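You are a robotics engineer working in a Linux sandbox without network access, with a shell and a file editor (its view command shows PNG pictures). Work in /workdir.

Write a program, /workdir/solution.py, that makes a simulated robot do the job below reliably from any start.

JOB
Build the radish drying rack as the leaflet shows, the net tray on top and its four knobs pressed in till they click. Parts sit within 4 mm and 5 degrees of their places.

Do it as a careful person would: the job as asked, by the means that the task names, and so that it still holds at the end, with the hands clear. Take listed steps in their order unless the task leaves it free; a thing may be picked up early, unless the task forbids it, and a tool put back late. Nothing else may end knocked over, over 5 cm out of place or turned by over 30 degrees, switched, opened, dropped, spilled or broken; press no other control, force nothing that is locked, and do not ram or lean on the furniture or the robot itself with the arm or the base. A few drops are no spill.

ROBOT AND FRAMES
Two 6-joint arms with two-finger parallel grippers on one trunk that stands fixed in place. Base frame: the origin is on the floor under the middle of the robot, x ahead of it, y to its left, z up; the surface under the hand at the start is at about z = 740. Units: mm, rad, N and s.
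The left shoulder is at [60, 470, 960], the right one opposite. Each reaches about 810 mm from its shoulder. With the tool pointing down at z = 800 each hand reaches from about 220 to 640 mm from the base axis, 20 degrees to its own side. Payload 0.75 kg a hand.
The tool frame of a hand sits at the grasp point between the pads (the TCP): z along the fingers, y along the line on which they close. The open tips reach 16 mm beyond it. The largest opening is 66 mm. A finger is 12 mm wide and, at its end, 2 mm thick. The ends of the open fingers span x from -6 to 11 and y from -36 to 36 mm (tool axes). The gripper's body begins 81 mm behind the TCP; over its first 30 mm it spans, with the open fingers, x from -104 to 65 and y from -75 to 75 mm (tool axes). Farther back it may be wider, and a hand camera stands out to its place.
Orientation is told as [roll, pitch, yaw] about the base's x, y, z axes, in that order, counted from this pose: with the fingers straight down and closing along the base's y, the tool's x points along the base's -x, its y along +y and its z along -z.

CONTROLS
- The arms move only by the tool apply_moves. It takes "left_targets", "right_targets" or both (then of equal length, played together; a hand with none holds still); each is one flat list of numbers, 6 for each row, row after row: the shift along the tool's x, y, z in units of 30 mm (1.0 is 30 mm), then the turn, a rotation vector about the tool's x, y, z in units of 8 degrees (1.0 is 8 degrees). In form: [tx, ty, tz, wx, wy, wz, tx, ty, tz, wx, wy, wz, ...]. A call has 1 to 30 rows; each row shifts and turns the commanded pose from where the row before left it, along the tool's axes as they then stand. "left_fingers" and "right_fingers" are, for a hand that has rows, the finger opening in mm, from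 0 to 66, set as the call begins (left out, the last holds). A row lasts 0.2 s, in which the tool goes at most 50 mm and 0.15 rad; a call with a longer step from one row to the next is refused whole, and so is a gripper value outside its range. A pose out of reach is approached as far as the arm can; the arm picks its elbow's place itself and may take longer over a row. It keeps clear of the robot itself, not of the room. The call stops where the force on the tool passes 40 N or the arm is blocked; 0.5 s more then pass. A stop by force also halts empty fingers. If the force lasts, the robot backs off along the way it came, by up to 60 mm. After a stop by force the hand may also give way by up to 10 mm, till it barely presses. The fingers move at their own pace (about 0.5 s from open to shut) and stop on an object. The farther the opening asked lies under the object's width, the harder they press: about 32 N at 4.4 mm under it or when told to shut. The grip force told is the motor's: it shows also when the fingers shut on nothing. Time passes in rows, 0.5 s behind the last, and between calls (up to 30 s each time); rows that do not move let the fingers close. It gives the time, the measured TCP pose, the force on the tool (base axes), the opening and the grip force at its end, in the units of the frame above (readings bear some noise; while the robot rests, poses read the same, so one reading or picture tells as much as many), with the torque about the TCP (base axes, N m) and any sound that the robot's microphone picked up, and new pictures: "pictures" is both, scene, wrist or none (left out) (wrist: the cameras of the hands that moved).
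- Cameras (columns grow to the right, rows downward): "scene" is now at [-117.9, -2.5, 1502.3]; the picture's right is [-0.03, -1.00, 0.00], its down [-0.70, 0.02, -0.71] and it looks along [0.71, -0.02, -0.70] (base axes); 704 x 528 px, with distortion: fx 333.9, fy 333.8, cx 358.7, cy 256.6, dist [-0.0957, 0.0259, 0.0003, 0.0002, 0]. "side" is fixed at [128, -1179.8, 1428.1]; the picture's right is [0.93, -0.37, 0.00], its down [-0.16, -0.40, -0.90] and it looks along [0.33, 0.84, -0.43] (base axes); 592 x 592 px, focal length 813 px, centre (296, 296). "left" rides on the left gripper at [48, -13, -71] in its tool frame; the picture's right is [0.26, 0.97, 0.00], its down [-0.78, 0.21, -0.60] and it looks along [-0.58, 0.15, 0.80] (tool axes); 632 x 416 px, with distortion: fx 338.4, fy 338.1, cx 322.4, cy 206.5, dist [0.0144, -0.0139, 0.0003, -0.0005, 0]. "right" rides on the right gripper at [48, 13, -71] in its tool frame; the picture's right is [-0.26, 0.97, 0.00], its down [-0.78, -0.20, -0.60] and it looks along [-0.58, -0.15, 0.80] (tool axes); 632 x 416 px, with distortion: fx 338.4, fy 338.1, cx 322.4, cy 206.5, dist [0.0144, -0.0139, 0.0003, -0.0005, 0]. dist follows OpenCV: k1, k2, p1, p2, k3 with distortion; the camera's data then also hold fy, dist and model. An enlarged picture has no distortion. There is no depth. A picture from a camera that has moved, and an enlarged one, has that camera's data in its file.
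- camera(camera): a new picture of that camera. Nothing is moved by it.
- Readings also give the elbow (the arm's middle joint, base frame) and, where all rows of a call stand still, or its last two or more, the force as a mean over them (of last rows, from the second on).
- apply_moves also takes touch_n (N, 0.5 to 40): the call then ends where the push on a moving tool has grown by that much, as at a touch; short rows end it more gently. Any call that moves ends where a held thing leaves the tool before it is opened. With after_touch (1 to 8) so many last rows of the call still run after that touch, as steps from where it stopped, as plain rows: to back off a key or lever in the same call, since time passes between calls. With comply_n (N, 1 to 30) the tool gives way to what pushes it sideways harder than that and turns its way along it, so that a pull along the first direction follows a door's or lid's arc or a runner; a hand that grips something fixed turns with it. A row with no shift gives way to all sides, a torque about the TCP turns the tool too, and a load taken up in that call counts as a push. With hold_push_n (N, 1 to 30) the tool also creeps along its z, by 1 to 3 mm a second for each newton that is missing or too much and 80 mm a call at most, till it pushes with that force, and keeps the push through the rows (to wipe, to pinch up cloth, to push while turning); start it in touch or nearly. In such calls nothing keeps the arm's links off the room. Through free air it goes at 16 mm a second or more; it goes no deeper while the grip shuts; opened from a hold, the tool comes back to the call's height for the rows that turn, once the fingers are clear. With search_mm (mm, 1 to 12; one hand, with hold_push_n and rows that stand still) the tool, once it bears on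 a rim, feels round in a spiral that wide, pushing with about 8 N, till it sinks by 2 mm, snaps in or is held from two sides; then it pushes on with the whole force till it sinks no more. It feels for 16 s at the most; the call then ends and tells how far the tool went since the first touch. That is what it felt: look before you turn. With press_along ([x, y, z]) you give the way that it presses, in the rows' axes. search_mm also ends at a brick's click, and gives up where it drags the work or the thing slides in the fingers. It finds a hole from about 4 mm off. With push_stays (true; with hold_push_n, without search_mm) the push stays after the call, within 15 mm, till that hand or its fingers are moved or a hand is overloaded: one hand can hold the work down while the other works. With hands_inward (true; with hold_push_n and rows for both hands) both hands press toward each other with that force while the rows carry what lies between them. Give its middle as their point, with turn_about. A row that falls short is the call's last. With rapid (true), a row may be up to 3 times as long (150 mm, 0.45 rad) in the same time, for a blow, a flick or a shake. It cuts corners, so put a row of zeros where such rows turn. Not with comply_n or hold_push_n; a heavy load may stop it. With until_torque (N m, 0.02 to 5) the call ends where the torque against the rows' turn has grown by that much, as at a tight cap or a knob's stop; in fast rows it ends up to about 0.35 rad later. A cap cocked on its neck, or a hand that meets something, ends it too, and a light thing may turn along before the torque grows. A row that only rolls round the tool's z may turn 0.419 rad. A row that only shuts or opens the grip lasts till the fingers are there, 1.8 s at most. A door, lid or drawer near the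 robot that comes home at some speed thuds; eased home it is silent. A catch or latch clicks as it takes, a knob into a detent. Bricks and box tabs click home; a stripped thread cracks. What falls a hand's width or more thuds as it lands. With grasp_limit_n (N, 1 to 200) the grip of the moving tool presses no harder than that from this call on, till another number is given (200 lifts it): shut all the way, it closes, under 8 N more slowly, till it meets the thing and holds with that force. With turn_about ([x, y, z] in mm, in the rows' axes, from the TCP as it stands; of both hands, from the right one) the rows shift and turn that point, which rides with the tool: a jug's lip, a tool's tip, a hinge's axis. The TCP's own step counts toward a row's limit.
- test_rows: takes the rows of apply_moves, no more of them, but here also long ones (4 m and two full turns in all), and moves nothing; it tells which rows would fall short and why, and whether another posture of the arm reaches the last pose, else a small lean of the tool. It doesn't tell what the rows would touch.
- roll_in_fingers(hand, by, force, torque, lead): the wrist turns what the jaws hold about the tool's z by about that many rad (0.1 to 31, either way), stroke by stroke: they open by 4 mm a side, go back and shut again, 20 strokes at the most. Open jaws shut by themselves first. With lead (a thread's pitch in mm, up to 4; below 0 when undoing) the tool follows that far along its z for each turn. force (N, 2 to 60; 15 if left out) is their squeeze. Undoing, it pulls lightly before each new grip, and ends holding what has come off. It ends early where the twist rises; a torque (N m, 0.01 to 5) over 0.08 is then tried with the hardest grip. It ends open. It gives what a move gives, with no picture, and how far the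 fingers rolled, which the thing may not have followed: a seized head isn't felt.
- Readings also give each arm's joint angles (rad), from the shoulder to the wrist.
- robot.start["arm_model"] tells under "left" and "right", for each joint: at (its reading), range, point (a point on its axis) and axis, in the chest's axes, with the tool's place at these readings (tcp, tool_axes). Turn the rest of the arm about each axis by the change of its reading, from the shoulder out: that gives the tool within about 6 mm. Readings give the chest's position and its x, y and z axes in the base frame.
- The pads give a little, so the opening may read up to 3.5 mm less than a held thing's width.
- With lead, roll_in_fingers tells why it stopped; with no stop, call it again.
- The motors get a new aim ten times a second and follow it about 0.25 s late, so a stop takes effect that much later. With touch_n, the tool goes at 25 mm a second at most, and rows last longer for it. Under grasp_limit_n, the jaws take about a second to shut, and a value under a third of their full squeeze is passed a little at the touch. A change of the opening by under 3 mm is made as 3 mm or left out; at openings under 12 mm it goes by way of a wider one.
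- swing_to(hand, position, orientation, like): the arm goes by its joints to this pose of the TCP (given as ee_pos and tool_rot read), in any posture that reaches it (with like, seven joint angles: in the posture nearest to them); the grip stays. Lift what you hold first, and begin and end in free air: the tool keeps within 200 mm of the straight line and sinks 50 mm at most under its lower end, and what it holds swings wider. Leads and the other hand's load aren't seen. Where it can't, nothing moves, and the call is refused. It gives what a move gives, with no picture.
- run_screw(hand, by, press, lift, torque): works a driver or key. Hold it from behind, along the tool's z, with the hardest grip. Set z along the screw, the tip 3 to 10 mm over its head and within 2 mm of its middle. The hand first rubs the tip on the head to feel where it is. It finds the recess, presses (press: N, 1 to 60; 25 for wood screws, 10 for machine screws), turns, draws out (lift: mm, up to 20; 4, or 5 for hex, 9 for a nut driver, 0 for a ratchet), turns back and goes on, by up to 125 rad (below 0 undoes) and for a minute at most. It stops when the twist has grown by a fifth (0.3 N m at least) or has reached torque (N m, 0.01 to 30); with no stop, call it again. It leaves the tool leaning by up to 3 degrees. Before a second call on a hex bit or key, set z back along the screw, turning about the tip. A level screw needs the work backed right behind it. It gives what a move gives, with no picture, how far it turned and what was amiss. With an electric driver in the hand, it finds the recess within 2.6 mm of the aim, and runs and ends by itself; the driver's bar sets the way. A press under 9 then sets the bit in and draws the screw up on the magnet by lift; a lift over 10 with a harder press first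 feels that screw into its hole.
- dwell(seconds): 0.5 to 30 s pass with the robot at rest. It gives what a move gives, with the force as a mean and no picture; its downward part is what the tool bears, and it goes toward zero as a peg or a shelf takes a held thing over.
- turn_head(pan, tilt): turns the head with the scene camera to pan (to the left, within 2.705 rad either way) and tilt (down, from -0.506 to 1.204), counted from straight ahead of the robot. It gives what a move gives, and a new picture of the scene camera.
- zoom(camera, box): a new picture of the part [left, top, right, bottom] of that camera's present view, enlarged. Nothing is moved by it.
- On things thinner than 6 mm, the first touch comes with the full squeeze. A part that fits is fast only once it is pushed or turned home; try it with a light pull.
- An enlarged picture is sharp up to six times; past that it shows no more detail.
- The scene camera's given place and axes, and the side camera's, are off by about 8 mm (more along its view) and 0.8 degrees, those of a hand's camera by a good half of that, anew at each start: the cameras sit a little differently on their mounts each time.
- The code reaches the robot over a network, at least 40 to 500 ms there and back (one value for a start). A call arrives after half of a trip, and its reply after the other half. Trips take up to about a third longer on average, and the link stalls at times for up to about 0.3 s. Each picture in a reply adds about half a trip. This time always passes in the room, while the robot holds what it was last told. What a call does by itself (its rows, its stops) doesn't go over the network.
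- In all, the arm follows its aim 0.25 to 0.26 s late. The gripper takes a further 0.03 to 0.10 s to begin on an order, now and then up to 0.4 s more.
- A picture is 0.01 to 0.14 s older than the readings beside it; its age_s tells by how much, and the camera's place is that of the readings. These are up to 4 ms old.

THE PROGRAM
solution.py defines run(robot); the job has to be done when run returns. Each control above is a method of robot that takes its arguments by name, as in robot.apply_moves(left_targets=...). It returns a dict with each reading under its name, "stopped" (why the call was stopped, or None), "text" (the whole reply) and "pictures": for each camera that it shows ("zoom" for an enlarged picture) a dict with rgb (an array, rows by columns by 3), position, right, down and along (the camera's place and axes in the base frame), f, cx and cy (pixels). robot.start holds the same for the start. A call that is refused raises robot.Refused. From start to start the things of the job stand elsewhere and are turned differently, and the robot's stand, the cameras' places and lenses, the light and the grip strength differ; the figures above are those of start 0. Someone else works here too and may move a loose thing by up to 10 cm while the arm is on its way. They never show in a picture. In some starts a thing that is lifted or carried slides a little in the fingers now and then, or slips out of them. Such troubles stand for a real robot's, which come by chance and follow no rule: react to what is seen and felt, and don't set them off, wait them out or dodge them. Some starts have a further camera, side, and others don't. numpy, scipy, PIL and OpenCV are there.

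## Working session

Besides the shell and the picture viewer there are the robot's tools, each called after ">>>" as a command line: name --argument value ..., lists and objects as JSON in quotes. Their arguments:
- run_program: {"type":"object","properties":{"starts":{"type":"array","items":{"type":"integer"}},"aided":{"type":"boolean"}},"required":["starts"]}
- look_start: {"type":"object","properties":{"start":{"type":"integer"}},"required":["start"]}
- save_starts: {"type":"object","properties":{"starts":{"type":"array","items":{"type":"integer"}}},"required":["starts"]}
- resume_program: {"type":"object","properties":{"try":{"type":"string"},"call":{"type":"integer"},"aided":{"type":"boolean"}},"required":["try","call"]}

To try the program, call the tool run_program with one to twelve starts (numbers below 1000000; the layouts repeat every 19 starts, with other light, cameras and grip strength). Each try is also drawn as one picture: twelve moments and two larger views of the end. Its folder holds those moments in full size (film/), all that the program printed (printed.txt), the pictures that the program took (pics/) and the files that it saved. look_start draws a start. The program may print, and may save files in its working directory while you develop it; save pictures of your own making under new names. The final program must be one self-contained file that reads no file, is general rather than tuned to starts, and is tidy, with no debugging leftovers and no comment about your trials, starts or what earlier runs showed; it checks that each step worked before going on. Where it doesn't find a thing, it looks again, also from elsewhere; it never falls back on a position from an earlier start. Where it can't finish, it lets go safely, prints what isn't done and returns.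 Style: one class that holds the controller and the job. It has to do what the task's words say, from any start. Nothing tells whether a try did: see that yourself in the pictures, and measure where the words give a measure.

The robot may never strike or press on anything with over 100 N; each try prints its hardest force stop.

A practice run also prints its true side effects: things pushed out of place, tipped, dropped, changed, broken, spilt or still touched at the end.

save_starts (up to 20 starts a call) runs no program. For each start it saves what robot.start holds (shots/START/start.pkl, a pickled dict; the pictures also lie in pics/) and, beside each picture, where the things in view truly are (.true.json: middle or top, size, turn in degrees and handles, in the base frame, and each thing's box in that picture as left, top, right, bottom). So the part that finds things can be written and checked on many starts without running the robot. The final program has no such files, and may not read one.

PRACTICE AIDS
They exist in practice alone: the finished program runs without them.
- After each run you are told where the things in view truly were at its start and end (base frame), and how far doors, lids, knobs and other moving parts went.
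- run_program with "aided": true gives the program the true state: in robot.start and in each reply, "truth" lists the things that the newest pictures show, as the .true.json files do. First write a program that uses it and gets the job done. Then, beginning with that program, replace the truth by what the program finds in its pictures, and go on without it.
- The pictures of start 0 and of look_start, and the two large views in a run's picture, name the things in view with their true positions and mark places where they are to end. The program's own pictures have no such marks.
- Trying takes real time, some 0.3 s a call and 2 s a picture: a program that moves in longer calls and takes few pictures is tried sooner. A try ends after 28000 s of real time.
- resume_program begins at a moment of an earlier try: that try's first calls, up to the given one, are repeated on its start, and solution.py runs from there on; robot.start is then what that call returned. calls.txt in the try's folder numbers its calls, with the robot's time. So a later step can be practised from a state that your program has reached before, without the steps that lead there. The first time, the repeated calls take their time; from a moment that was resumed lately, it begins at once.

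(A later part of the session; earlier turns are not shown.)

```bash
cd /workdir && cat src/a_geometry.py src/b_shapes.py src/e_arms.py
```

```text
# ---------------------------------------------------------------- poses

UP = np.array([0.0, 0.0, 1.0])
TOOL_DOWN = np.diag([-1.0, 1.0, -1.0])


def pose(place=(0, 0, 0), turn=None):
    """A 4 x 4 pose from a place and a rotation matrix."""
    T = np.eye(4)
    T[:3, 3] = place
    if turn is not None:
        T[:3, :3] = turn
    return T


def inverse(T):
    return pose(-T[:3, :3].T @ T[:3, 3], T[:3, :3].T)


def carry(T, points):
    """Points of the frame T, told in the frame that T is told in."""
    return np.asarray(points, float) @ T[:3, :3].T + T[:3, 3]


def rotation(vector):
    return cv2.Rodrigues(np.asarray(vector, float))[0]


def rotation_vector(R):
    return Rotation.from_matrix(R).as_rotvec()


def about_z(angle):
    c, s = np.cos(angle), np.sin(angle)
    return np.array([[c, -s, 0], [s, c, 0], [0, 0, 1]])


def about_y(angle):
    c, s = np.cos(angle), np.sin(angle)
    return np.array([[c, 0, s], [0, 1, 0], [-s, 0, c]])


def twist(step):
    """The pose for a shift and a rotation vector."""
    return pose(step[:3], rotation(step[3:]))


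def untwist(T):
    return np.r_[T[:3, 3], rotation_vector(T[:3, :3])]


def shifted(T, by):
    return pose(T[:3, 3] + by, T[:3, :3])


def unit(v):
    return v / np.maximum(np.linalg.norm(v, axis=-1, keepdims=True), 1e-9)


def wrap(angle):
    return (angle + np.pi) % (2 * np.pi) - np.pi


def bearing(v):
    return np.arctan2(v[1], v[0])


def angle_between(a, b):
    """In degrees."""
    return np.degrees(np.arccos(np.clip(unit(a) @ unit(b), -1, 1)))


def spread(shift, turn):
    """Six standard deviations from millimetres and degrees (one number or three each)."""
    return np.r_[np.ones(3) * shift, np.radians(np.ones(3) * turn)] + 1e-6


def frame(T, parent=None, shape=None, **more):
    """A node of the scene, equal only to itself: a pose in its parent's frame, and perhaps a shape."""
    return SimpleNamespace(identity=object(), T=T, parent=parent, shape=shape, **more)


def world(node):
    return node.T if node.parent is None else world(node.parent) @ node.T


def lineage(node):
    return [] if node is None else [node] + lineage(node.parent)


def family(nodes, elder):
    """Of these nodes, the elder and all that it bears."""
    return [node for node in nodes if elder in lineage(node)]


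def place_of(node):
    return world(node)[:3, 3]


def attach(node, parent):
    """Hangs a node on another parent without moving it."""
    T = world(node)
    node.parent, node.T = parent, T if parent is None else inverse(world(parent)) @ T


# ---------------------------------------------------------------- shapes

TABLE, BAMBOO, BROWN, BOARD, HOLE, METAL, NET, RED, DARK = range(9)
COLOURS = np.array([(95, 118, 135), (175, 140, 85), (135, 90, 60), (88, 60, 48), (42, 24, 14),
                    (160, 160, 158), (55, 115, 70), (155, 40, 35), (36, 36, 36)], float)


def lathe(profile, x=0.0, y=0.0):
    """Bands of a turned solid; the profile's (radius, z, material) run upward along its outside."""
    return [(x, y, r0, z0, r1, z1, m) for (r0, z0, m), (r1, z1, _) in zip(profile, profile[1:])]


def hull(corners, material):
    """A convex solid: its face planes, its edges and its material."""
    corners = np.array(corners, float)
    solid = ConvexHull(corners)
    planes, edges = solid.equations, []
    for face, neighbours in enumerate(solid.neighbors):
        for k, other in enumerate(neighbours):
            if other > face and planes[face, :3] @ planes[other, :3] < 0.99:
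                edges.append(corners[np.delete(solid.simplices[face], k)])
    return np.unique(planes.round(6), axis=0), np.array(edges), material


def block(xs, ys, zs, material):
    return hull(list(itertools.product(xs, ys, zs)), material)


def shape(bands=(), hulls=(), hidden=()):
    """A shape of turned bands and convex solids; the hidden solids cover but give no edges."""
    bands = np.array(bands, float).reshape(-1, 7)
    rings = np.unique(np.r_[bands[:, :4], bands[:, [0, 1, 4, 5]]], axis=0)
    rings = rings[rings[:, 2] > 0]
    solids = list(hulls) + list(hidden)
    rim = np.c_[rings[:, 2], rings[:, 2], 0 * rings[:, 2]]
    extent = np.concatenate([rings[:, [0, 1, 3]] - rim, rings[:, [0, 1, 3]] + rim]
                            + [edges.reshape(-1, 3) for _, edges, _ in solids])
    lines = np.concatenate([np.zeros((0, 2, 3))] + [edges for _, edges, _ in hulls])
    return SimpleNamespace(bands=bands, rings=rings, lines=lines, solids=solids,
                           low=extent.min(0), high=extent.max(0))


def cast_shape(form, origin, rays):
    """Distance, material and normal where unit rays from origin first meet a shape."""
    count = len(rays)
    reach, material, normal = np.full(count, np.inf), np.zeros(count, int), np.zeros((count, 3))
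    every = np.arange(count)

    def take(t, m, n):
        nearer = t < reach
        reach[nearer], material[nearer], normal[nearer] = t[nearer], m[nearer], n[nearer]

    if len(form.bands):
        x, y, r0, z0, r1, z1, kind = form.bands.T
        ox, oy, oz = origin[0] - x, origin[1] - y, origin[2] - z0
        dx, dy, dz = rays[:, :1], rays[:, 1:2], rays[:, 2:]
        flat = z0 == z1
        slope = (r1 - r0) / np.where(flat, 1, z1 - z0)
        radius = r0 + slope * oz
        a = dx * dx + dy * dy - (slope * dz) ** 2
        b = ox * dx + oy * dy - radius * slope * dz
        root = np.sqrt(b * b - a * (ox * ox + oy * oy - radius ** 2))
        t = np.where(flat, -oz / dz, (-b - np.sign(z1 - z0) * root) / a)
        px, py = ox + t * dx, oy + t * dy
        r = np.hypot(px, py)
        share = np.where(flat, (r - r0) / (r1 - r0), (oz + t * dz) / (z1 - z0))
        t = np.where((t > 0) & (share >= 0) & (share <= 1), t, np.inf)
        k = t.argmin(1)
        out = (z1 - z0)[k] / r[every, k]
        take(t[every, k], kind[k].astype(int),
             unit(np.c_[px[every, k] * out, py[every, k] * out, (r0 - r1)[k]]))
    for planes, _, kind in form.solids:
        rate = rays @ planes[:, :3].T
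        t = -(planes[:, :3] @ origin + planes[:, 3]) / rate
        entries = np.where(rate < 0, t, -np.inf)
        k = entries.argmax(1)
        entry = entries[every, k]
        hit = (entry > 0) & (entry < np.where(rate > 0, t, np.inf).min(1))
        take(np.where(hit, entry, np.inf), np.full(count, kind), planes[k, :3])
    return reach, material, normal


def cast(things, origin, rays):
    """As cast_shape for a whole scene on the table; also tells which thing is met (-1: none)."""
    with np.errstate(all="ignore"):
        reach = np.where(rays[:, 2] < 0, (TABLE_Z - 3 - origin[2]) / rays[:, 2], 1e6)
        material, normal = np.full(len(rays), TABLE), np.tile(UP, (len(rays), 1))
        owner = np.full(len(rays), -1)
        for number, thing in enumerate(things):
            T, form = world(thing), thing.shape
            start, local = carry(inverse(T), origin), rays @ T[:3, :3]
            a, b = (form.low - 0.1 - start) / local, (form.high + 0.1 - start) / local
            near = np.flatnonzero(np.maximum(np.minimum(a, b).max(1), 0) < np.maximum(a, b).min(1))
            if len(near):
                t, m, n = cast_shape(form, start, local[near])
                nearer = t < np.where(owner[near] < 0, np.inf, reach[near])
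                k = near[nearer]
                reach[k], material[k], owner[k] = t[nearer], m[nearer], number
                normal[k] = n[nearer] @ T[:3, :3].T
    return reach, material, normal, owner


def outline(form, eye, pitch):
    """Points and tangents along a shape's edges and silhouettes, pitch radians apart for the eye."""
    x, y, r0, z0, r1, z1, _ = form.bands[form.bands[:, 3] < form.bands[:, 5]].T
    ex, ey = eye[0] - x, eye[1] - y
    cosine = (r0 + (r1 - r0) / (z1 - z0) * (eye[2] - z0)) / np.maximum(np.hypot(ex, ey), 1e-6)
    lines = [form.lines]
    for side in (1, -1):
        phi = np.arctan2(ey, ex) + side * np.arccos(np.clip(cosine, -1, 1))
        ends = [np.c_[x + r * np.cos(phi), y + r * np.sin(phi), z] for r, z in ((r0, z0), (r1, z1))]
        lines.append(np.stack(ends, 1)[np.abs(cosine) < 1])
    points, tangents = [np.zeros((0, 3))], [np.zeros((0, 3))]
    for a, b in np.concatenate(lines):
        count = int(round(np.linalg.norm(b - a) / (pitch * np.linalg.norm((a + b) / 2 - eye))))
        points.append(a + np.outer((np.arange(count) + 0.5) / max(count, 1), b - a))
        tangents.append(np.tile(unit(b - a), (count, 1)))
    for x, y, r, z in form.rings:
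        count = max(6, int(3 * np.pi * r / (pitch * np.linalg.norm(eye - (x, y, z)))))
        phi = (np.arange(count) + 0.3) * 2 * np.pi / count
        points.append(np.c_[x + r * np.cos(phi), y + r * np.sin(phi), np.full(count, z)])
        tangents.append(np.c_[-np.sin(phi), np.cos(phi), np.zeros(count)])
    return np.concatenate(points), np.concatenate(tangents)


# ---------------------------------------------------------------- arms and hands

UPPER_ARM, UPPER_BEND, FOREARM, HAND_LENGTH = 305.86, 0.196, 300.0, 199.8
JOINT_LOW = np.array([-1.9, -1.5, 0.6, -2.6, 0.22, -2.98])
JOINT_HIGH = np.array([1.9, 1.22, 2.95, 2.6, 2.12, 2.98])
FRICTION = np.array([1.5, 4.5, 6.0, 2.0, 2.0, 2.0]) / 1000  # how far an aim runs ahead of its joint, unloaded
STIFFNESS = 230e3  # N mm per rad
LINK_WEIGHTS = np.array([10.9, 11.0, 5.15])  # N, as if at the elbow, the wrist and the TCP
EASY_LOAD = 13.2e3  # N mm; with an eighth more the shoulder can no longer lift
SHIFT_GRID = np.array(list(itertools.product(range(-4, 5), repeat=3)), float)
ERROR_SPREAD = np.r_[np.full(6, 0.05), spread(12, 1.2), spread(1, 0.3)]
MOUNTS = {"left": (48, -12.7, -70, -0.544, -0.4181, 1.2642),
          "right": (48, 12.7, -70, -0.4479, -0.5822, 1.7592)}
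HAND_BODY = [block((-28, 28), (-75, 75), (-115, -78), DARK), block((-112, 0), (-32, 32), (-160, -86), DARK),
             hull([(x, y, z) for x, z in ((25, -70), (57, -66), (66, -78), (25, -115)) for y in (-26, 26)], DARK),
             block((-38, 38), (-45, 45), (-225, -110), DARK)]


def finger_shape(side):
    blade = [(x, y, 16.2) for x in (-1.55, 8.36) for y in (0, 2)]
    blade += [(x, y, -39.7) for x, y in ((21.1, 5.46), (19.67, 26.3), (-21.43, 5.46), (-20.43, 26.3))]
    knuckle = [(x, y, z) for y in (2, 30)
               for x, z in ((19.6, -36.7), (28.6, -45.7), (32.6, -53.7), (29.6, -65), (-22.4, -39.7), (-30.4, -65))]
    return shape([], [hull(np.multiply(blade, (1, side, 1)), DARK)], [hull(np.multiply(knuckle, (1, side, 1)), DARK)])


def make_arm(name):
    """An arm: its joints as read (q) and as commanded (aim), its errors, and the nodes of its hand."""
    side = 1 if name == "left" else -1
    hand = frame(np.eye(4))
    return SimpleNamespace(
        name=name, side=side, shoulder=np.array([60.0, 470 * side, 960]), hand=hand, held=None,
        q=None, aim=None, way=np.zeros(6), sag=np.zeros(6), width=66.0, force=np.zeros(3),
        errors=np.zeros(18), slack=np.eye(4), sightings=[], camera=frame(twist(np.array(MOUNTS[name])), hand),
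        body=frame(np.eye(4), hand, shape(hidden=HAND_BODY), kind="hand"),
        fingers=[frame(np.eye(4), hand, finger_shape(s), kind="finger") for s in (-1, 1)])


def elbow_and_wrist(q):
    upper, fore = q[1] + UPPER_BEND, q[1] + q[2]
    elbow = UPPER_ARM * np.array([np.sin(upper), 0, np.cos(upper)])
    return np.array([elbow, elbow + FOREARM * np.array([np.sin(fore), 0, np.cos(fore)])]) @ about_z(q[0]).T


def forward(q):
    """The tool's pose, seen from the shoulder."""
    R = about_z(q[0]) @ about_y(q[1] + q[2]) @ about_z(q[3]) @ about_y(q[4]) @ about_z(q[5])
    return pose(elbow_and_wrist(q)[1] + HAND_LENGTH * R[:, 2], R)


def backward(T):
    """The joints for a tool pose seen from the shoulder, elbow up; None if it lies too far."""
    wrist = T[:3, 3] - HAND_LENGTH * T[:3, 2]
    out, span = np.hypot(*wrist[:2]), np.linalg.norm(wrist)
    cosine = (UPPER_ARM ** 2 + span ** 2 - FOREARM ** 2) / (2 * UPPER_ARM * span)
    if cosine > 1:
        return None
    upper = np.arctan2(out, wrist[2]) - np.arccos(cosine)
    fore = np.arctan2(out - UPPER_ARM * np.sin(upper), wrist[2] - UPPER_ARM * np.cos(upper))
    M = (about_z(bearing(wrist)) @ about_y(fore)).T @ T[:3, :3]
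    return np.array([bearing(wrist), upper - UPPER_BEND, fore - upper + UPPER_BEND, np.arctan2(M[1, 2], M[0, 2]),
                     np.arccos(np.clip(M[2, 2], -1, 1)), np.arctan2(M[2, 1], -M[2, 0])])


def jacobian(q):
    """How the tool shifts and turns, in base axes, with each joint."""
    T = forward(q)
    moved = [forward(q + step) for step in 1e-5 * np.eye(6)]
    return 1e5 * np.array([np.r_[M[:3, 3] - T[:3, 3], rotation_vector(M[:3, :3] @ T[:3, :3].T)] for M in moved]).T


def modelled_pose(arm, q, errors):
    """Where the hand truly is at these readings, given the errors of the joints, the base and the tool."""
    return shifted(twist(errors[6:12]) @ forward(q + errors[:6]) @ twist(errors[12:]), arm.shoulder)


def hand_pose(arm, q):
    return modelled_pose(arm, q, arm.errors) @ arm.slack


def joints_for(arm, T, margin=0.0):
    """The readings that truly put the hand at T; None if they lie beyond the limits less a margin."""
    errors = arm.errors
    q = backward(inverse(twist(errors[6:12])) @ shifted(T, -arm.shoulder) @ inverse(twist(errors[12:]) @ arm.slack))
    if q is None:
        return None
    q = wrap(q - errors[:6])
    return q if np.all((q > JOINT_LOW + margin) & (q < JOINT_HIGH - margin)) else None


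def learn_errors(arm):
    """Fits the arm's errors to the poses in which its camera has seen the hand."""
    def misses(x):
        return np.concatenate([untwist(inverse(modelled_pose(arm, q, x * ERROR_SPREAD)) @ T) / doubt
                               for q, T, doubt in arm.sightings] + [x])

    arm.errors = least_squares(misses, arm.errors / ERROR_SPREAD, loss="soft_l1", f_scale=2.5, max_nfev=12).x * ERROR_SPREAD


def shoulder_load(q, load):
    """The torque on the shoulder from the weight of the arm, and of a load that has its pose in the hand."""
    T, outward = forward(q), about_z(q[0])[:, 0]
    torque = LINK_WEIGHTS @ np.vstack([elbow_and_wrist(q), T[:3, 3]]) @ outward
    return torque + (WEIGHTS[load.kind] * carry(T, load.T[:3, 3]) @ outward if load else 0)


def friction(arm, q):
    """The joints' friction at q; the shoulder's grows with its load."""
    return FRICTION + (0, 0.26 * shoulder_load(q, arm.held) / STIFFNESS, 0, 0, 0, 0)


def aim_for(arm, q):
    """The aims that bring the joints to q, on the way that they are going."""
    return q + FRICTION + friction(arm, q) * (arm.way - 1) + arm.sag


def give_way(way, step, band):
    """What joints do when their aims step: how far they move, and how far they then pull against their friction."""
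    strain = way * band + step
    return strain - np.clip(strain, -band, band), np.clip(strain / band, -1, 1)


def shift_for(arm, q, way, point, goal, height_weight):
    """The shift of the command that brings a point of the hand nearest to goal, whichever joints stick."""
    here = carry(hand_pose(arm, q), point)
    motion = 1e5 * np.array([carry(hand_pose(arm, q + step), point) - here for step in 1e-5 * np.eye(6)])
    steps = np.linalg.inv(jacobian(q))[:, :3].T
    best = miss = goal - here
    bands = np.outer((0.75, 1.25), friction(arm, q))
    for size in (4.5, 1.2, 0.3):
        shifts = best + size * SHIFT_GRID
        cost = 0.004 * ((shifts - miss) ** 2).sum(1)
        for band in bands:
            cost += (((give_way(way, shifts @ steps, band)[0] @ motion - miss) * (1, 1, height_weight)) ** 2).sum(1)
        best = shifts[cost.argmin()]
    return best


def leaning(heading, tilt, roll=0.0):
    """A tool that points down and leans its tips toward heading, the camera behind them; degrees of tilt and roll."""
    return about_z(heading) @ about_y(np.pi - np.radians(tilt)) @ about_z(np.radians(roll))


def rows_between(aims):
    """The rows of apply_moves that take the commanded pose through these joint aims."""
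    poses = [forward(aim) for aim in aims]
    steps = [untwist(inverse(A) @ B) for A, B in zip(poses, poses[1:])]
    return np.array(steps) / np.r_[np.full(3, 30), np.full(3, np.radians(8))]


def joint_line(start, end, step=38.0, eased=True):
    """Joint vectors from start (left out) to end, with the tool going step mm a row at most."""
    A, B = forward(start), forward(end)
    length = max(np.abs(end - start)[:3].max() * 400, np.linalg.norm(B[:3, 3] - A[:3, 3]))
    count = int(max(length / step, np.abs(end - start).max() / 0.12)) + 1
    while True:
        share = np.arange(count + 1) / count
        share = 0.2 * share + 0.4 * (1 - np.cos(np.pi * share)) if eased else share
        path = start + np.outer(share, end - start)
        rows = rows_between(path)
        excess = max(np.linalg.norm(rows[:, :3], axis=1).max() * 30 / step, np.linalg.norm(rows[:, 3:], axis=1).max() / 0.88)
        if excess <= 1:
            return list(path[1:])
        count = int(count * excess) + 1
```

```bash
cd /workdir && cat src/f_room.py src/g_plans.py src/d_parts.py
```

```text
# ---------------------------------------------------------------- room to move

SAFE_GAP = 25.0
PLATFORM = np.array([(x, y, z) for y in range(-700, 701, 14)
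                     for x, z in ((190, 790), (190, 820), (190, 850), (160, 850), (130, 850), (100, 850))], float)


def obstacles(things, fence):
    """Points that the arms keep clear of."""
    return np.concatenate([PLATFORM, fence, skins(things)])


def fence_round(cells):
    """Points that wall in these cells of the plan, as far as they lie at the back of the table."""
    rim = PLAN[cells & grown(~cells, CELL) & (PLAN[..., 0] > 600)][::3]
    return np.concatenate([np.c_[rim, np.full(len(rim), TABLE_Z + height)] for height in range(10, 280, 24)])


def clearance(arm, q, points, width, load=None, low=False):
    """The least gap between the arm at q, with its load, and the points or the table; if low, the tips may near that."""
    T = hand_pose(arm, q)
    solids = [(solid, T) for solid in HAND_BODY]
    for side, finger in zip((-1, 1), arm.fingers):
        solids += [(solid, T @ pose((0, side * width / 2, 0))) for solid in finger.shape.solids]
    gaps = [carry(P, edges)[..., 2].min() - TABLE_Z for (_, edges, _), P in solids]
    if low:
        gaps[len(HAND_BODY):] = [13 + 3.3 * gap for gap in gaps[len(HAND_BODY):]]
    if load is not None:
        solids.append((BOXES[load.kind], T @ load.T))
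        gaps.append(carry(T @ load.T, SKINS[load.kind])[:, 2].min() - TABLE_Z)
    elbow, wrist = arm.shoulder + elbow_and_wrist(q)
    along = ((points - elbow) @ (wrist - elbow) / FOREARM ** 2).clip(0, 1)
    gaps.append(np.linalg.norm(points - elbow - np.outer(along, wrist - elbow), axis=1).min() - 45)
    points = points[np.linalg.norm(points - T[:3, 3], axis=1) < 280]
    if len(points):
        for (planes, _, _), P in solids:
            normals = planes[:, :3] @ P[:3, :3].T
            gaps.append((normals @ points.T + (planes[:, 3] - normals @ P[:3, 3])[:, None]).max(0).min())
    return min(gaps)


def raised(arm, q, level, pull):
    """The joints for the same hand, lifted to a level and drawn toward the shoulder, further if need be."""
    T = hand_pose(arm, q)
    inward = unit((arm.shoulder - T[:3, 3]) * (1, 1, 0))
    for more in range(0, 200, 30):
        found = joints_for(arm, shifted(T, max(0, level - T[2, 3]) * UP + (pull + more) * inward))
        if found is not None:
            return found
    return q


def route(arm, goal, points):
    """A path of joint vectors to goal, as low and direct as the points allow; None if all would touch."""
    def gap(q):
        return clearance(arm, q, points, arm.width, arm.held)

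    ends = [(hand_pose(arm, q)[:3, 3], gap(q)) for q in (arm.q, goal)]
    low = min(place[2] for place, _ in ends)
    detours = sorted(itertools.product(range(0, 361, 40), (0, 70, 140)), key=lambda d: d[0] + 1.3 * d[1])
    best, best_lack = None, 0.7 * SAFE_GAP
    for lift, pull in detours:
        stops = [arm.q] + [raised(arm, q, low + lift, pull) for q in (arm.q, goal)] + [goal]
        lack = 0.0
        for q in (q for a, b in zip(stops, stops[1:]) for q in joint_line(a, b, 22, eased=False)):
            place = hand_pose(arm, q)[:3, 3]
            wanted = min([SAFE_GAP] + [free + 0.2 * np.linalg.norm(place - end) - 3 for end, free in ends])
            found = gap(q)
            lack = max(lack, SAFE_GAP * (wanted - found) / max(wanted, 4.0))
            if lack >= best_lack:
                break
        if lack < best_lack:
            best, best_lack = stops, lack
        if lack <= 0:
            break
    if best is None:
        return None
    return [q for a, b in zip(best, best[1:]) if np.abs(a - b).max() > 1e-4 for q in joint_line(a, b)] + [goal]


# ---------------------------------------------------------------- grips and plans

BACK_OFF, HOVER = 45.0, 24.0
SPINS = [pose(turn=about_z(angle)) for angle in np.radians(np.arange(0, 360, 15))]
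TCP, FINGERTIP = np.zeros(3), np.array([6, 0, 16.2])
FAIR_COST = 5.0


def alike(kind, T):
    """The poses in which a part looks as it does at T."""
    return [T @ spin for spin in (SPINS[::12] if kind in TRAYS else SPINS)]


def pinch(place, heading, tilt, room):
    """The hand that pinches at place and reaches no farther than room below it; tilt in degrees."""
    R = leaning(heading, tilt)
    corner = max(-R[2, 0] * (x - 1.5) for x in (-5, 9))
    return pose(place, R) @ pose((-1.5, 0, -max(2.0, 16.2 + (room - corner) / R[2, 2])))


def opening_for(load):
    """How wide the fingers open round a load that has its pose in the hand."""
    if load.kind in TRAYS:
        return 28.0
    return min(66.0, 2 * np.abs(carry(load.T, SKINS[load.kind])[:, 1]).max() + (19 if load.kind == "post" else 13))


def grasps(thing, makeshift):
    """Ways to take a thing where it is: for each, its cost and the hand poses that give the same hold.

    Makeshift ways pinch a knob askew; they serve only to lay it elsewhere.
    """
    T, kind = world(thing), thing.kind
    if kind in TRAYS:
        walls = [((x, 68 * s, WALL_TOP), 0, (x / 40) ** 2) for s in (-1, 1) for x in (0, -30, 30, -60, 60)]
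        walls += [((110 * s, y, WALL_TOP), np.pi / 2, 0.6 + (y / 40) ** 2) for s in (-1, 1) for y in (0, -30, 30)]
        return [(cost + abs(tilt) / 40, [T @ pinch(place, heading + flip, tilt, WALL_TOP - FLOOR_TOP - 3)])
                for place, heading, cost in walls for flip in (0, np.pi) for tilt in (0, 12, -12, 24, -24, 36, -33, 44)]
    if is_lying(thing):
        ways = [(0, 9.5 if kind == "knob" else 36, tilt) for tilt in (-38, -33, -25, -12, 0, 12, 25, 33, 39, 45, 50, 54)]
        if kind == "knob" and makeshift:
            ways += [(skew, 9.5 if abs(skew) < 60 else 3.7, tilt)
                     for skew in range(-75, 91, 15) if skew for tilt in (0, 25, 39, 45, 50)]
        return [(FAIR_COST * (skew != 0),
                 [pinch(carry(T, middle * UP), bearing(T[:, 2]) + np.radians(skew) + flip, tilt, WIDTHS[kind] / 2 - 2.2)])
                for skew, middle, tilt in ways for flip in (0, np.pi)]
    height = 9.5 if kind == "knob" else 42
    T = T if T[2, 2] > 0 else T @ pose(KNOB_HEAD * UP, TOOL_DOWN)
    return [(abs(tilt - 20) / 40, [T @ spin @ pinch(height * UP, 0, tilt, height - 2.2) for spin in SPINS])
            for tilt in (0, 10, 18, 26, 34, 42, 50, -20, -35)]


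def posture_cost(q):
    room = np.minimum(q - JOINT_LOW, JOINT_HIGH - q)
    return (0.06 / (room + 0.04)).sum() + 0.3 * abs(q[3]) + 0.05 * abs(q[5])


def best_station(arm, poses, points, load):
    """Of the hand poses for taking or leaving a load, the cheapest that can be come to and left: (cost, pose)."""
    reachable, opening = [], opening_for(load) if load else 0
    for T in poses:
        if T[2, 2] > 0.25 or np.linalg.norm(T[:3, 3] - arm.shoulder) > 800:
            continue
        joints = []
        for P in (T, shifted(T, HOVER * UP), T @ pose(-BACK_OFF * UP)):
            joints.append(joints_for(arm, P, 0.035))
            if joints[-1] is None:
                break
        else:
            strain = max(0.0, (shoulder_load(joints[0], load) - EASY_LOAD) / 700) ** 2
            reachable.append((max(posture_cost(q) for q in joints) + strain, T, joints))
    best = (np.inf, None)
    for cost, T, (at, above, behind) in sorted(reachable, key=lambda r: r[0]):
        if cost >= best[0]:
            break
        gap = clearance(arm, at, points, opening, low=True)
        if gap > 3:
            gap = min(gap, clearance(arm, behind, points, opening), clearance(arm, above, points, opening) + 3)
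        if gap > 3:
            best = min(best, (cost + max(0.0, 12 / gap - 0.6), T), key=lambda b: b[0])
    return best


def best_leaving(arm, kind, hold, goal, points):
    """The cheapest hand pose for leaving a part at goal, given its pose in the hand: (cost, pose)."""
    return best_station(arm, [T @ inverse(hold) for T in alike(kind, goal)], points, part(kind, hold))


def takings(arms, thing, points, makeshift=False):
    """The ways to take a thing that are open among these points, each with cost, arm and hold; the cheapest first."""
    holders = [arm for arm in arms if arm.held is thing]
    ways = [SimpleNamespace(cost=0.0, thing=thing, arm=arm, hold=thing.T) for arm in holders]
    for (cost, poses), arm in itertools.product([] if holders else grasps(thing, makeshift), arms):
        more, T = best_station(arm, poses, points, part(thing.kind, inverse(poses[0]) @ world(thing)))
        if T is not None:
            ways.append(SimpleNamespace(cost=cost + more, thing=thing, arm=arm, hold=inverse(T) @ world(thing)))
    return sorted(ways, key=lambda way: way.cost)


def best_move(ways, goal, points, whim=0.0):
    """Of the ways to take a thing, the cheapest for leaving it at goal; with some whim, not always the same one."""
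    best = SimpleNamespace(cost=np.inf)
    for way in ways:
        cost = way.cost + whim * np.random.random()
        if cost < best.cost:
            cost += best_leaving(way.arm, way.thing.kind, way.hold, goal, points)[0]
        if cost < best.cost:
            best = SimpleNamespace(**vars(way) | {"cost": cost})
    return best


def gap_around(T, points):
    """How far the points stay, seen from above, from a tray at T."""
    beyond = np.abs(carry(inverse(T), points)[:, :2]) - SHAPES[TRAYS[0]].high[:2]
    return np.linalg.norm(beyond.clip(0), axis=1).min(initial=1000)


def sweep(start, goal, step):
    """The poses of a tray that slides from start to goal by the shorter turn, step mm apart at its corners."""
    turn = wrap(2 * (bearing(goal[:, 0]) - bearing(start[:, 0]))) / 2
    shift = goal[:3, 3] - start[:3, 3]
    count = int((np.linalg.norm(shift) + 130 * abs(turn)) / step) + 2
    return [pose(start[:3, 3] + share * shift, about_z(share * turn) @ start[:3, :3]) for share in np.linspace(0, 1, count)]


def in_the_way(poses, points, gap):
    """Whether a tray that goes through these poses comes nearer to the points than gap, and than it starts."""
    gaps = [gap_around(T, points) for T in poses]
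    return min(gaps) < min(gap, gaps[0] - 0.5) or gaps[-1] < gap


def best_slide(ways, goal, points):
    """Of the ways to take a tray, the cheapest for sliding it to goal."""
    best = SimpleNamespace(cost=np.inf)
    for way in ways:
        cost = way.cost
        for T in sweep(world(way.thing), goal, 50)[:0:-1]:
            if cost < best.cost:
                more = best_station(way.arm, [T @ inverse(way.hold)], points, part(way.thing.kind, way.hold))[0]
                cost = max(cost, way.cost + more)
        if cost < best.cost:
            best = SimpleNamespace(**vars(way) | {"cost": cost})
    return best


def site_cost(arms, T, points):
    """How awkward it is to build the rack at T among these points."""
    corners, gap = carry(T, CORNERS), gap_around(T, points)
    reach = np.min([np.linalg.norm((corners - arm.shoulder)[:, :2], axis=1) for arm in arms], axis=0).max()
    if gap < 8 or reach > 690:
        return np.inf
    return max(0, reach - 590) / 25 + max(0, 390 - corners[:, 0].min()) / 30 + max(0, 70 / gap - 1.5)


def building_costs(arms, T, ways, points):
    """The costs of bringing each tray, given the ways to take it, and each knob to a rack at T."""
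    built = rack(T, len(TRAYS))
    for kind in TRAYS[::-1]:
        level = built.index(of_kind(built, kind)[0])
        if kind in ways:
            bring = best_move if level else best_slide
            yield bring(ways[kind], world(built[level]), np.r_[points, skins(built[:level])]).cost
    hold = inverse(pinch(9.5 * UP, 0, 65, 9))
    for corner in CORNERS:
        goal = world(built[-1]) @ pose(corner)
        yield min(best_leaving(arm, "knob", hold, goal, np.r_[points, skins(built)])[0] for arm in arms)


def same_stand(A, B):
    """Whether trays at these poses stand alike."""
    return np.abs(np.sort(carry(A, CORNERS), 0) - np.sort(carry(B, CORNERS), 0)).max() < 15


def ordered_corners(tray):
    """A tray's corners, the two on the left first and of each two the far one first."""
    corners = sorted(CORNERS, key=lambda corner: -carry(world(tray), corner)[1])
    return [corner for two in (corners[:2], corners[2:]) for corner in sorted(two, key=lambda c: -carry(world(tray), c)[0])]


# ---------------------------------------------------------------- the kit

TRAY_HEIGHT, POST_BODY, PEG = 32.0, 58.0, 12.0
TIER = TRAY_HEIGHT + POST_BODY
WALL_TOP, FLOOR_TOP = 27.1, 7.7
POST_RADIUS, KNOB_RADIUS, KNOB_HEAD = 9.47, 11.65, 19.15
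CORNERS = [np.array([x, y, TRAY_HEIGHT]) for x in (-110, 110) for y in (-68, 68)]
HOLES = [np.array([x, 0, 16.0]) for x in range(-120, 121, 48)]
FLOORS = {"drip tray": METAL, "slatted tray": BAMBOO, "net tray": NET}
TRAYS = list(FLOORS)
COUNTS = {"post": 8, "knob": 4, "board": 2} | dict.fromkeys(TRAYS, 1)
WIDTHS = {"post": 2 * POST_RADIUS, "knob": 2 * KNOB_RADIUS} | dict.fromkeys(TRAYS, 8.0)
WEIGHTS = {"post": 0.15, "knob": 0.1} | dict.fromkeys(TRAYS, 2.0)  # N; the table bears the rest of the drip tray
LOWER_PEG = [(0, -11.8, BAMBOO), (4.7, -11.8, BAMBOO), (5.9, -10.6, BAMBOO)]


def tray_shape(floor):
    bush = [(0, 0, BROWN), (13.42, 0, BROWN), (13.42, 31.8, BROWN), (7.7, 31.8, BROWN),
            (6.15, 30.5, HOLE), (6.15, 18.8, HOLE), (0, 18.8, HOLE)]
    solids = [block((-101, 101), (y - 4, y + 4), (4.1, WALL_TOP), BAMBOO) for y in (-68, 68)]
    solids += [block((x - 4, x + 4), (-59, 59), (4.1, WALL_TOP), BAMBOO) for x in (-110, 110)]
    if floor == BAMBOO:
        solids += [block((x - 5.9, x + 5.9), (-64, 64), (4.85, FLOOR_TOP), floor)
                   for x in 17.63 * np.arange(-5, 6)]
    else:
        solids.append(block((-106, 106), (-64, 64), (4, FLOOR_TOP), floor))
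    return shape([band for x, y, _ in CORNERS for band in lathe(bush, x, y)], solids)


def post_shape():
    half = LOWER_PEG + [(5.9, 0, BAMBOO), (POST_RADIUS, 0, BAMBOO)]
    return shape(lathe(half + [(r, POST_BODY - z, m) for r, z, m in half[::-1]]))


def knob_shape():
    head = [(5.9, 0), (10.9, 0), (KNOB_RADIUS, 3.6), (KNOB_RADIUS, 14.15), (9.05, KNOB_HEAD), (0, KNOB_HEAD)]
    return shape(lathe(LOWER_PEG + [(r, z, RED) for r, z in head]))


def board_shape():
    holes = [band for x, _, z in HOLES for band in lathe([(6.43, z + 0.05, HOLE), (0, z + 0.05, HOLE)], x)]
    return shape(holes, [block((-142, 142), (-20, 20), (0, 16), BOARD)])


def skin(form, pitch=7.0):
    """Points spread over a shape's edges and round faces."""
    points = [np.linspace(a, b, int(np.linalg.norm(b - a) / pitch) + 2) for a, b in form.lines]
    for x, y, r0, z0, r1, z1, _ in form.bands:
        for r, z in np.linspace((r0, z0), (r1, z1), int(abs(z1 - z0) / pitch) + 2):
            phi = np.linspace(0, 2 * np.pi, int(r) + 2)
            points.append(np.c_[x + r * np.cos(phi), y + r * np.sin(phi), np.full(len(phi), z)])
    points = np.concatenate(points)
    points = points[np.argsort(-points[:, 2], kind="stable")]
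    return points[np.unique(np.round(points / 5), axis=0, return_index=True)[1]]


SHAPES = {kind: tray_shape(floor) for kind, floor in FLOORS.items()}
SHAPES.update({"post": post_shape(), "knob": knob_shape(), "board": board_shape()})
SKINS = {kind: skin(form) for kind, form in SHAPES.items()}
BOXES = {kind: block(*zip(form.low, form.high), DARK) for kind, form in SHAPES.items()}


def part(kind, T, parent=None):
    """A part; trays and boards have their origin underneath, posts and knobs above the lower peg."""
    return frame(T, parent, SHAPES[kind], kind=kind)


def of_kind(things, *kinds):
    return [thing for thing in things if thing.kind in kinds]


def skins(things):
    return np.concatenate([np.zeros((0, 3))] + [carry(world(thing), SKINS[thing.kind]) for thing in things])


def foot(thing):
    """The point of a part that meets its seat first."""
    return np.zeros(3) if thing.kind in TRAYS else -PEG * UP


def fastener(tray):
    """The kind of part that goes into a tray's corners."""
    return "knob" if tray.kind == TRAYS[-1] else "post"


def rack(T, tiers):
    """The parts of a rack that stands at T and is built up to so many trays, the top one last."""
    things = [part(TRAYS[0], T)]
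    for kind in TRAYS[1:tiers]:
        below = things[-1]
        things += [part("post", pose(corner), below) for corner in CORNERS] + [part(kind, pose(TIER * UP), below)]
    return things


def laid(place, heading):
    """The pose of a post or knob that lies with its top toward heading."""
    return pose(place, about_z(heading) @ about_y(np.pi / 2))


def resting_poses(kind, spot):
    """Poses in which a part lies at a spot on the table."""
    if kind in TRAYS:
        return [pose(spot, about_z(turn)) for turn in np.radians((90, 45, 135, 0))]
    return [laid(spot + WIDTHS[kind] / 2 * UP, heading) for heading in np.radians((180, 90, -90, 0))]


def set_down(kind, T):
    """The pose T, raised or lowered till the part touches the table."""
    return shifted(T, (TABLE_Z - carry(T, SKINS[kind])[:, 2].min()) * UP)


def top_tray(things, base):
    return max(of_kind(family(things, base), *TRAYS), key=lambda tray: TRAYS.index(tray.kind))


def standing_in(things, tray, corner):
    """The post or knob in a tray's corner, or None."""
    return next((t for t in things if t.parent is tray and np.linalg.norm(t.T[:3, 3] - corner) < 10), None)


def in_socket(T, socket):
    """The pose of a post whose top is as at T, and whose lower peg is in a socket."""
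    top = carry(T, POST_BODY * UP)
    turn = rotation(np.cross(T[:3, 2], unit(top - carry(socket, -PEG / 2 * UP))))
    return pose(top, turn) @ shifted(T, -top)


def is_lying(thing):
    return abs(world(thing)[2, 2]) < 0.7


def leeway(thing, shift, turn):
    """The spread of a thing that may have shifted and turned on what it rests on."""
    return spread((0, shift, shift), (4 * turn, 0, 0)) if is_lying(thing) else spread((shift, shift, 0), (0, 0, turn))
```

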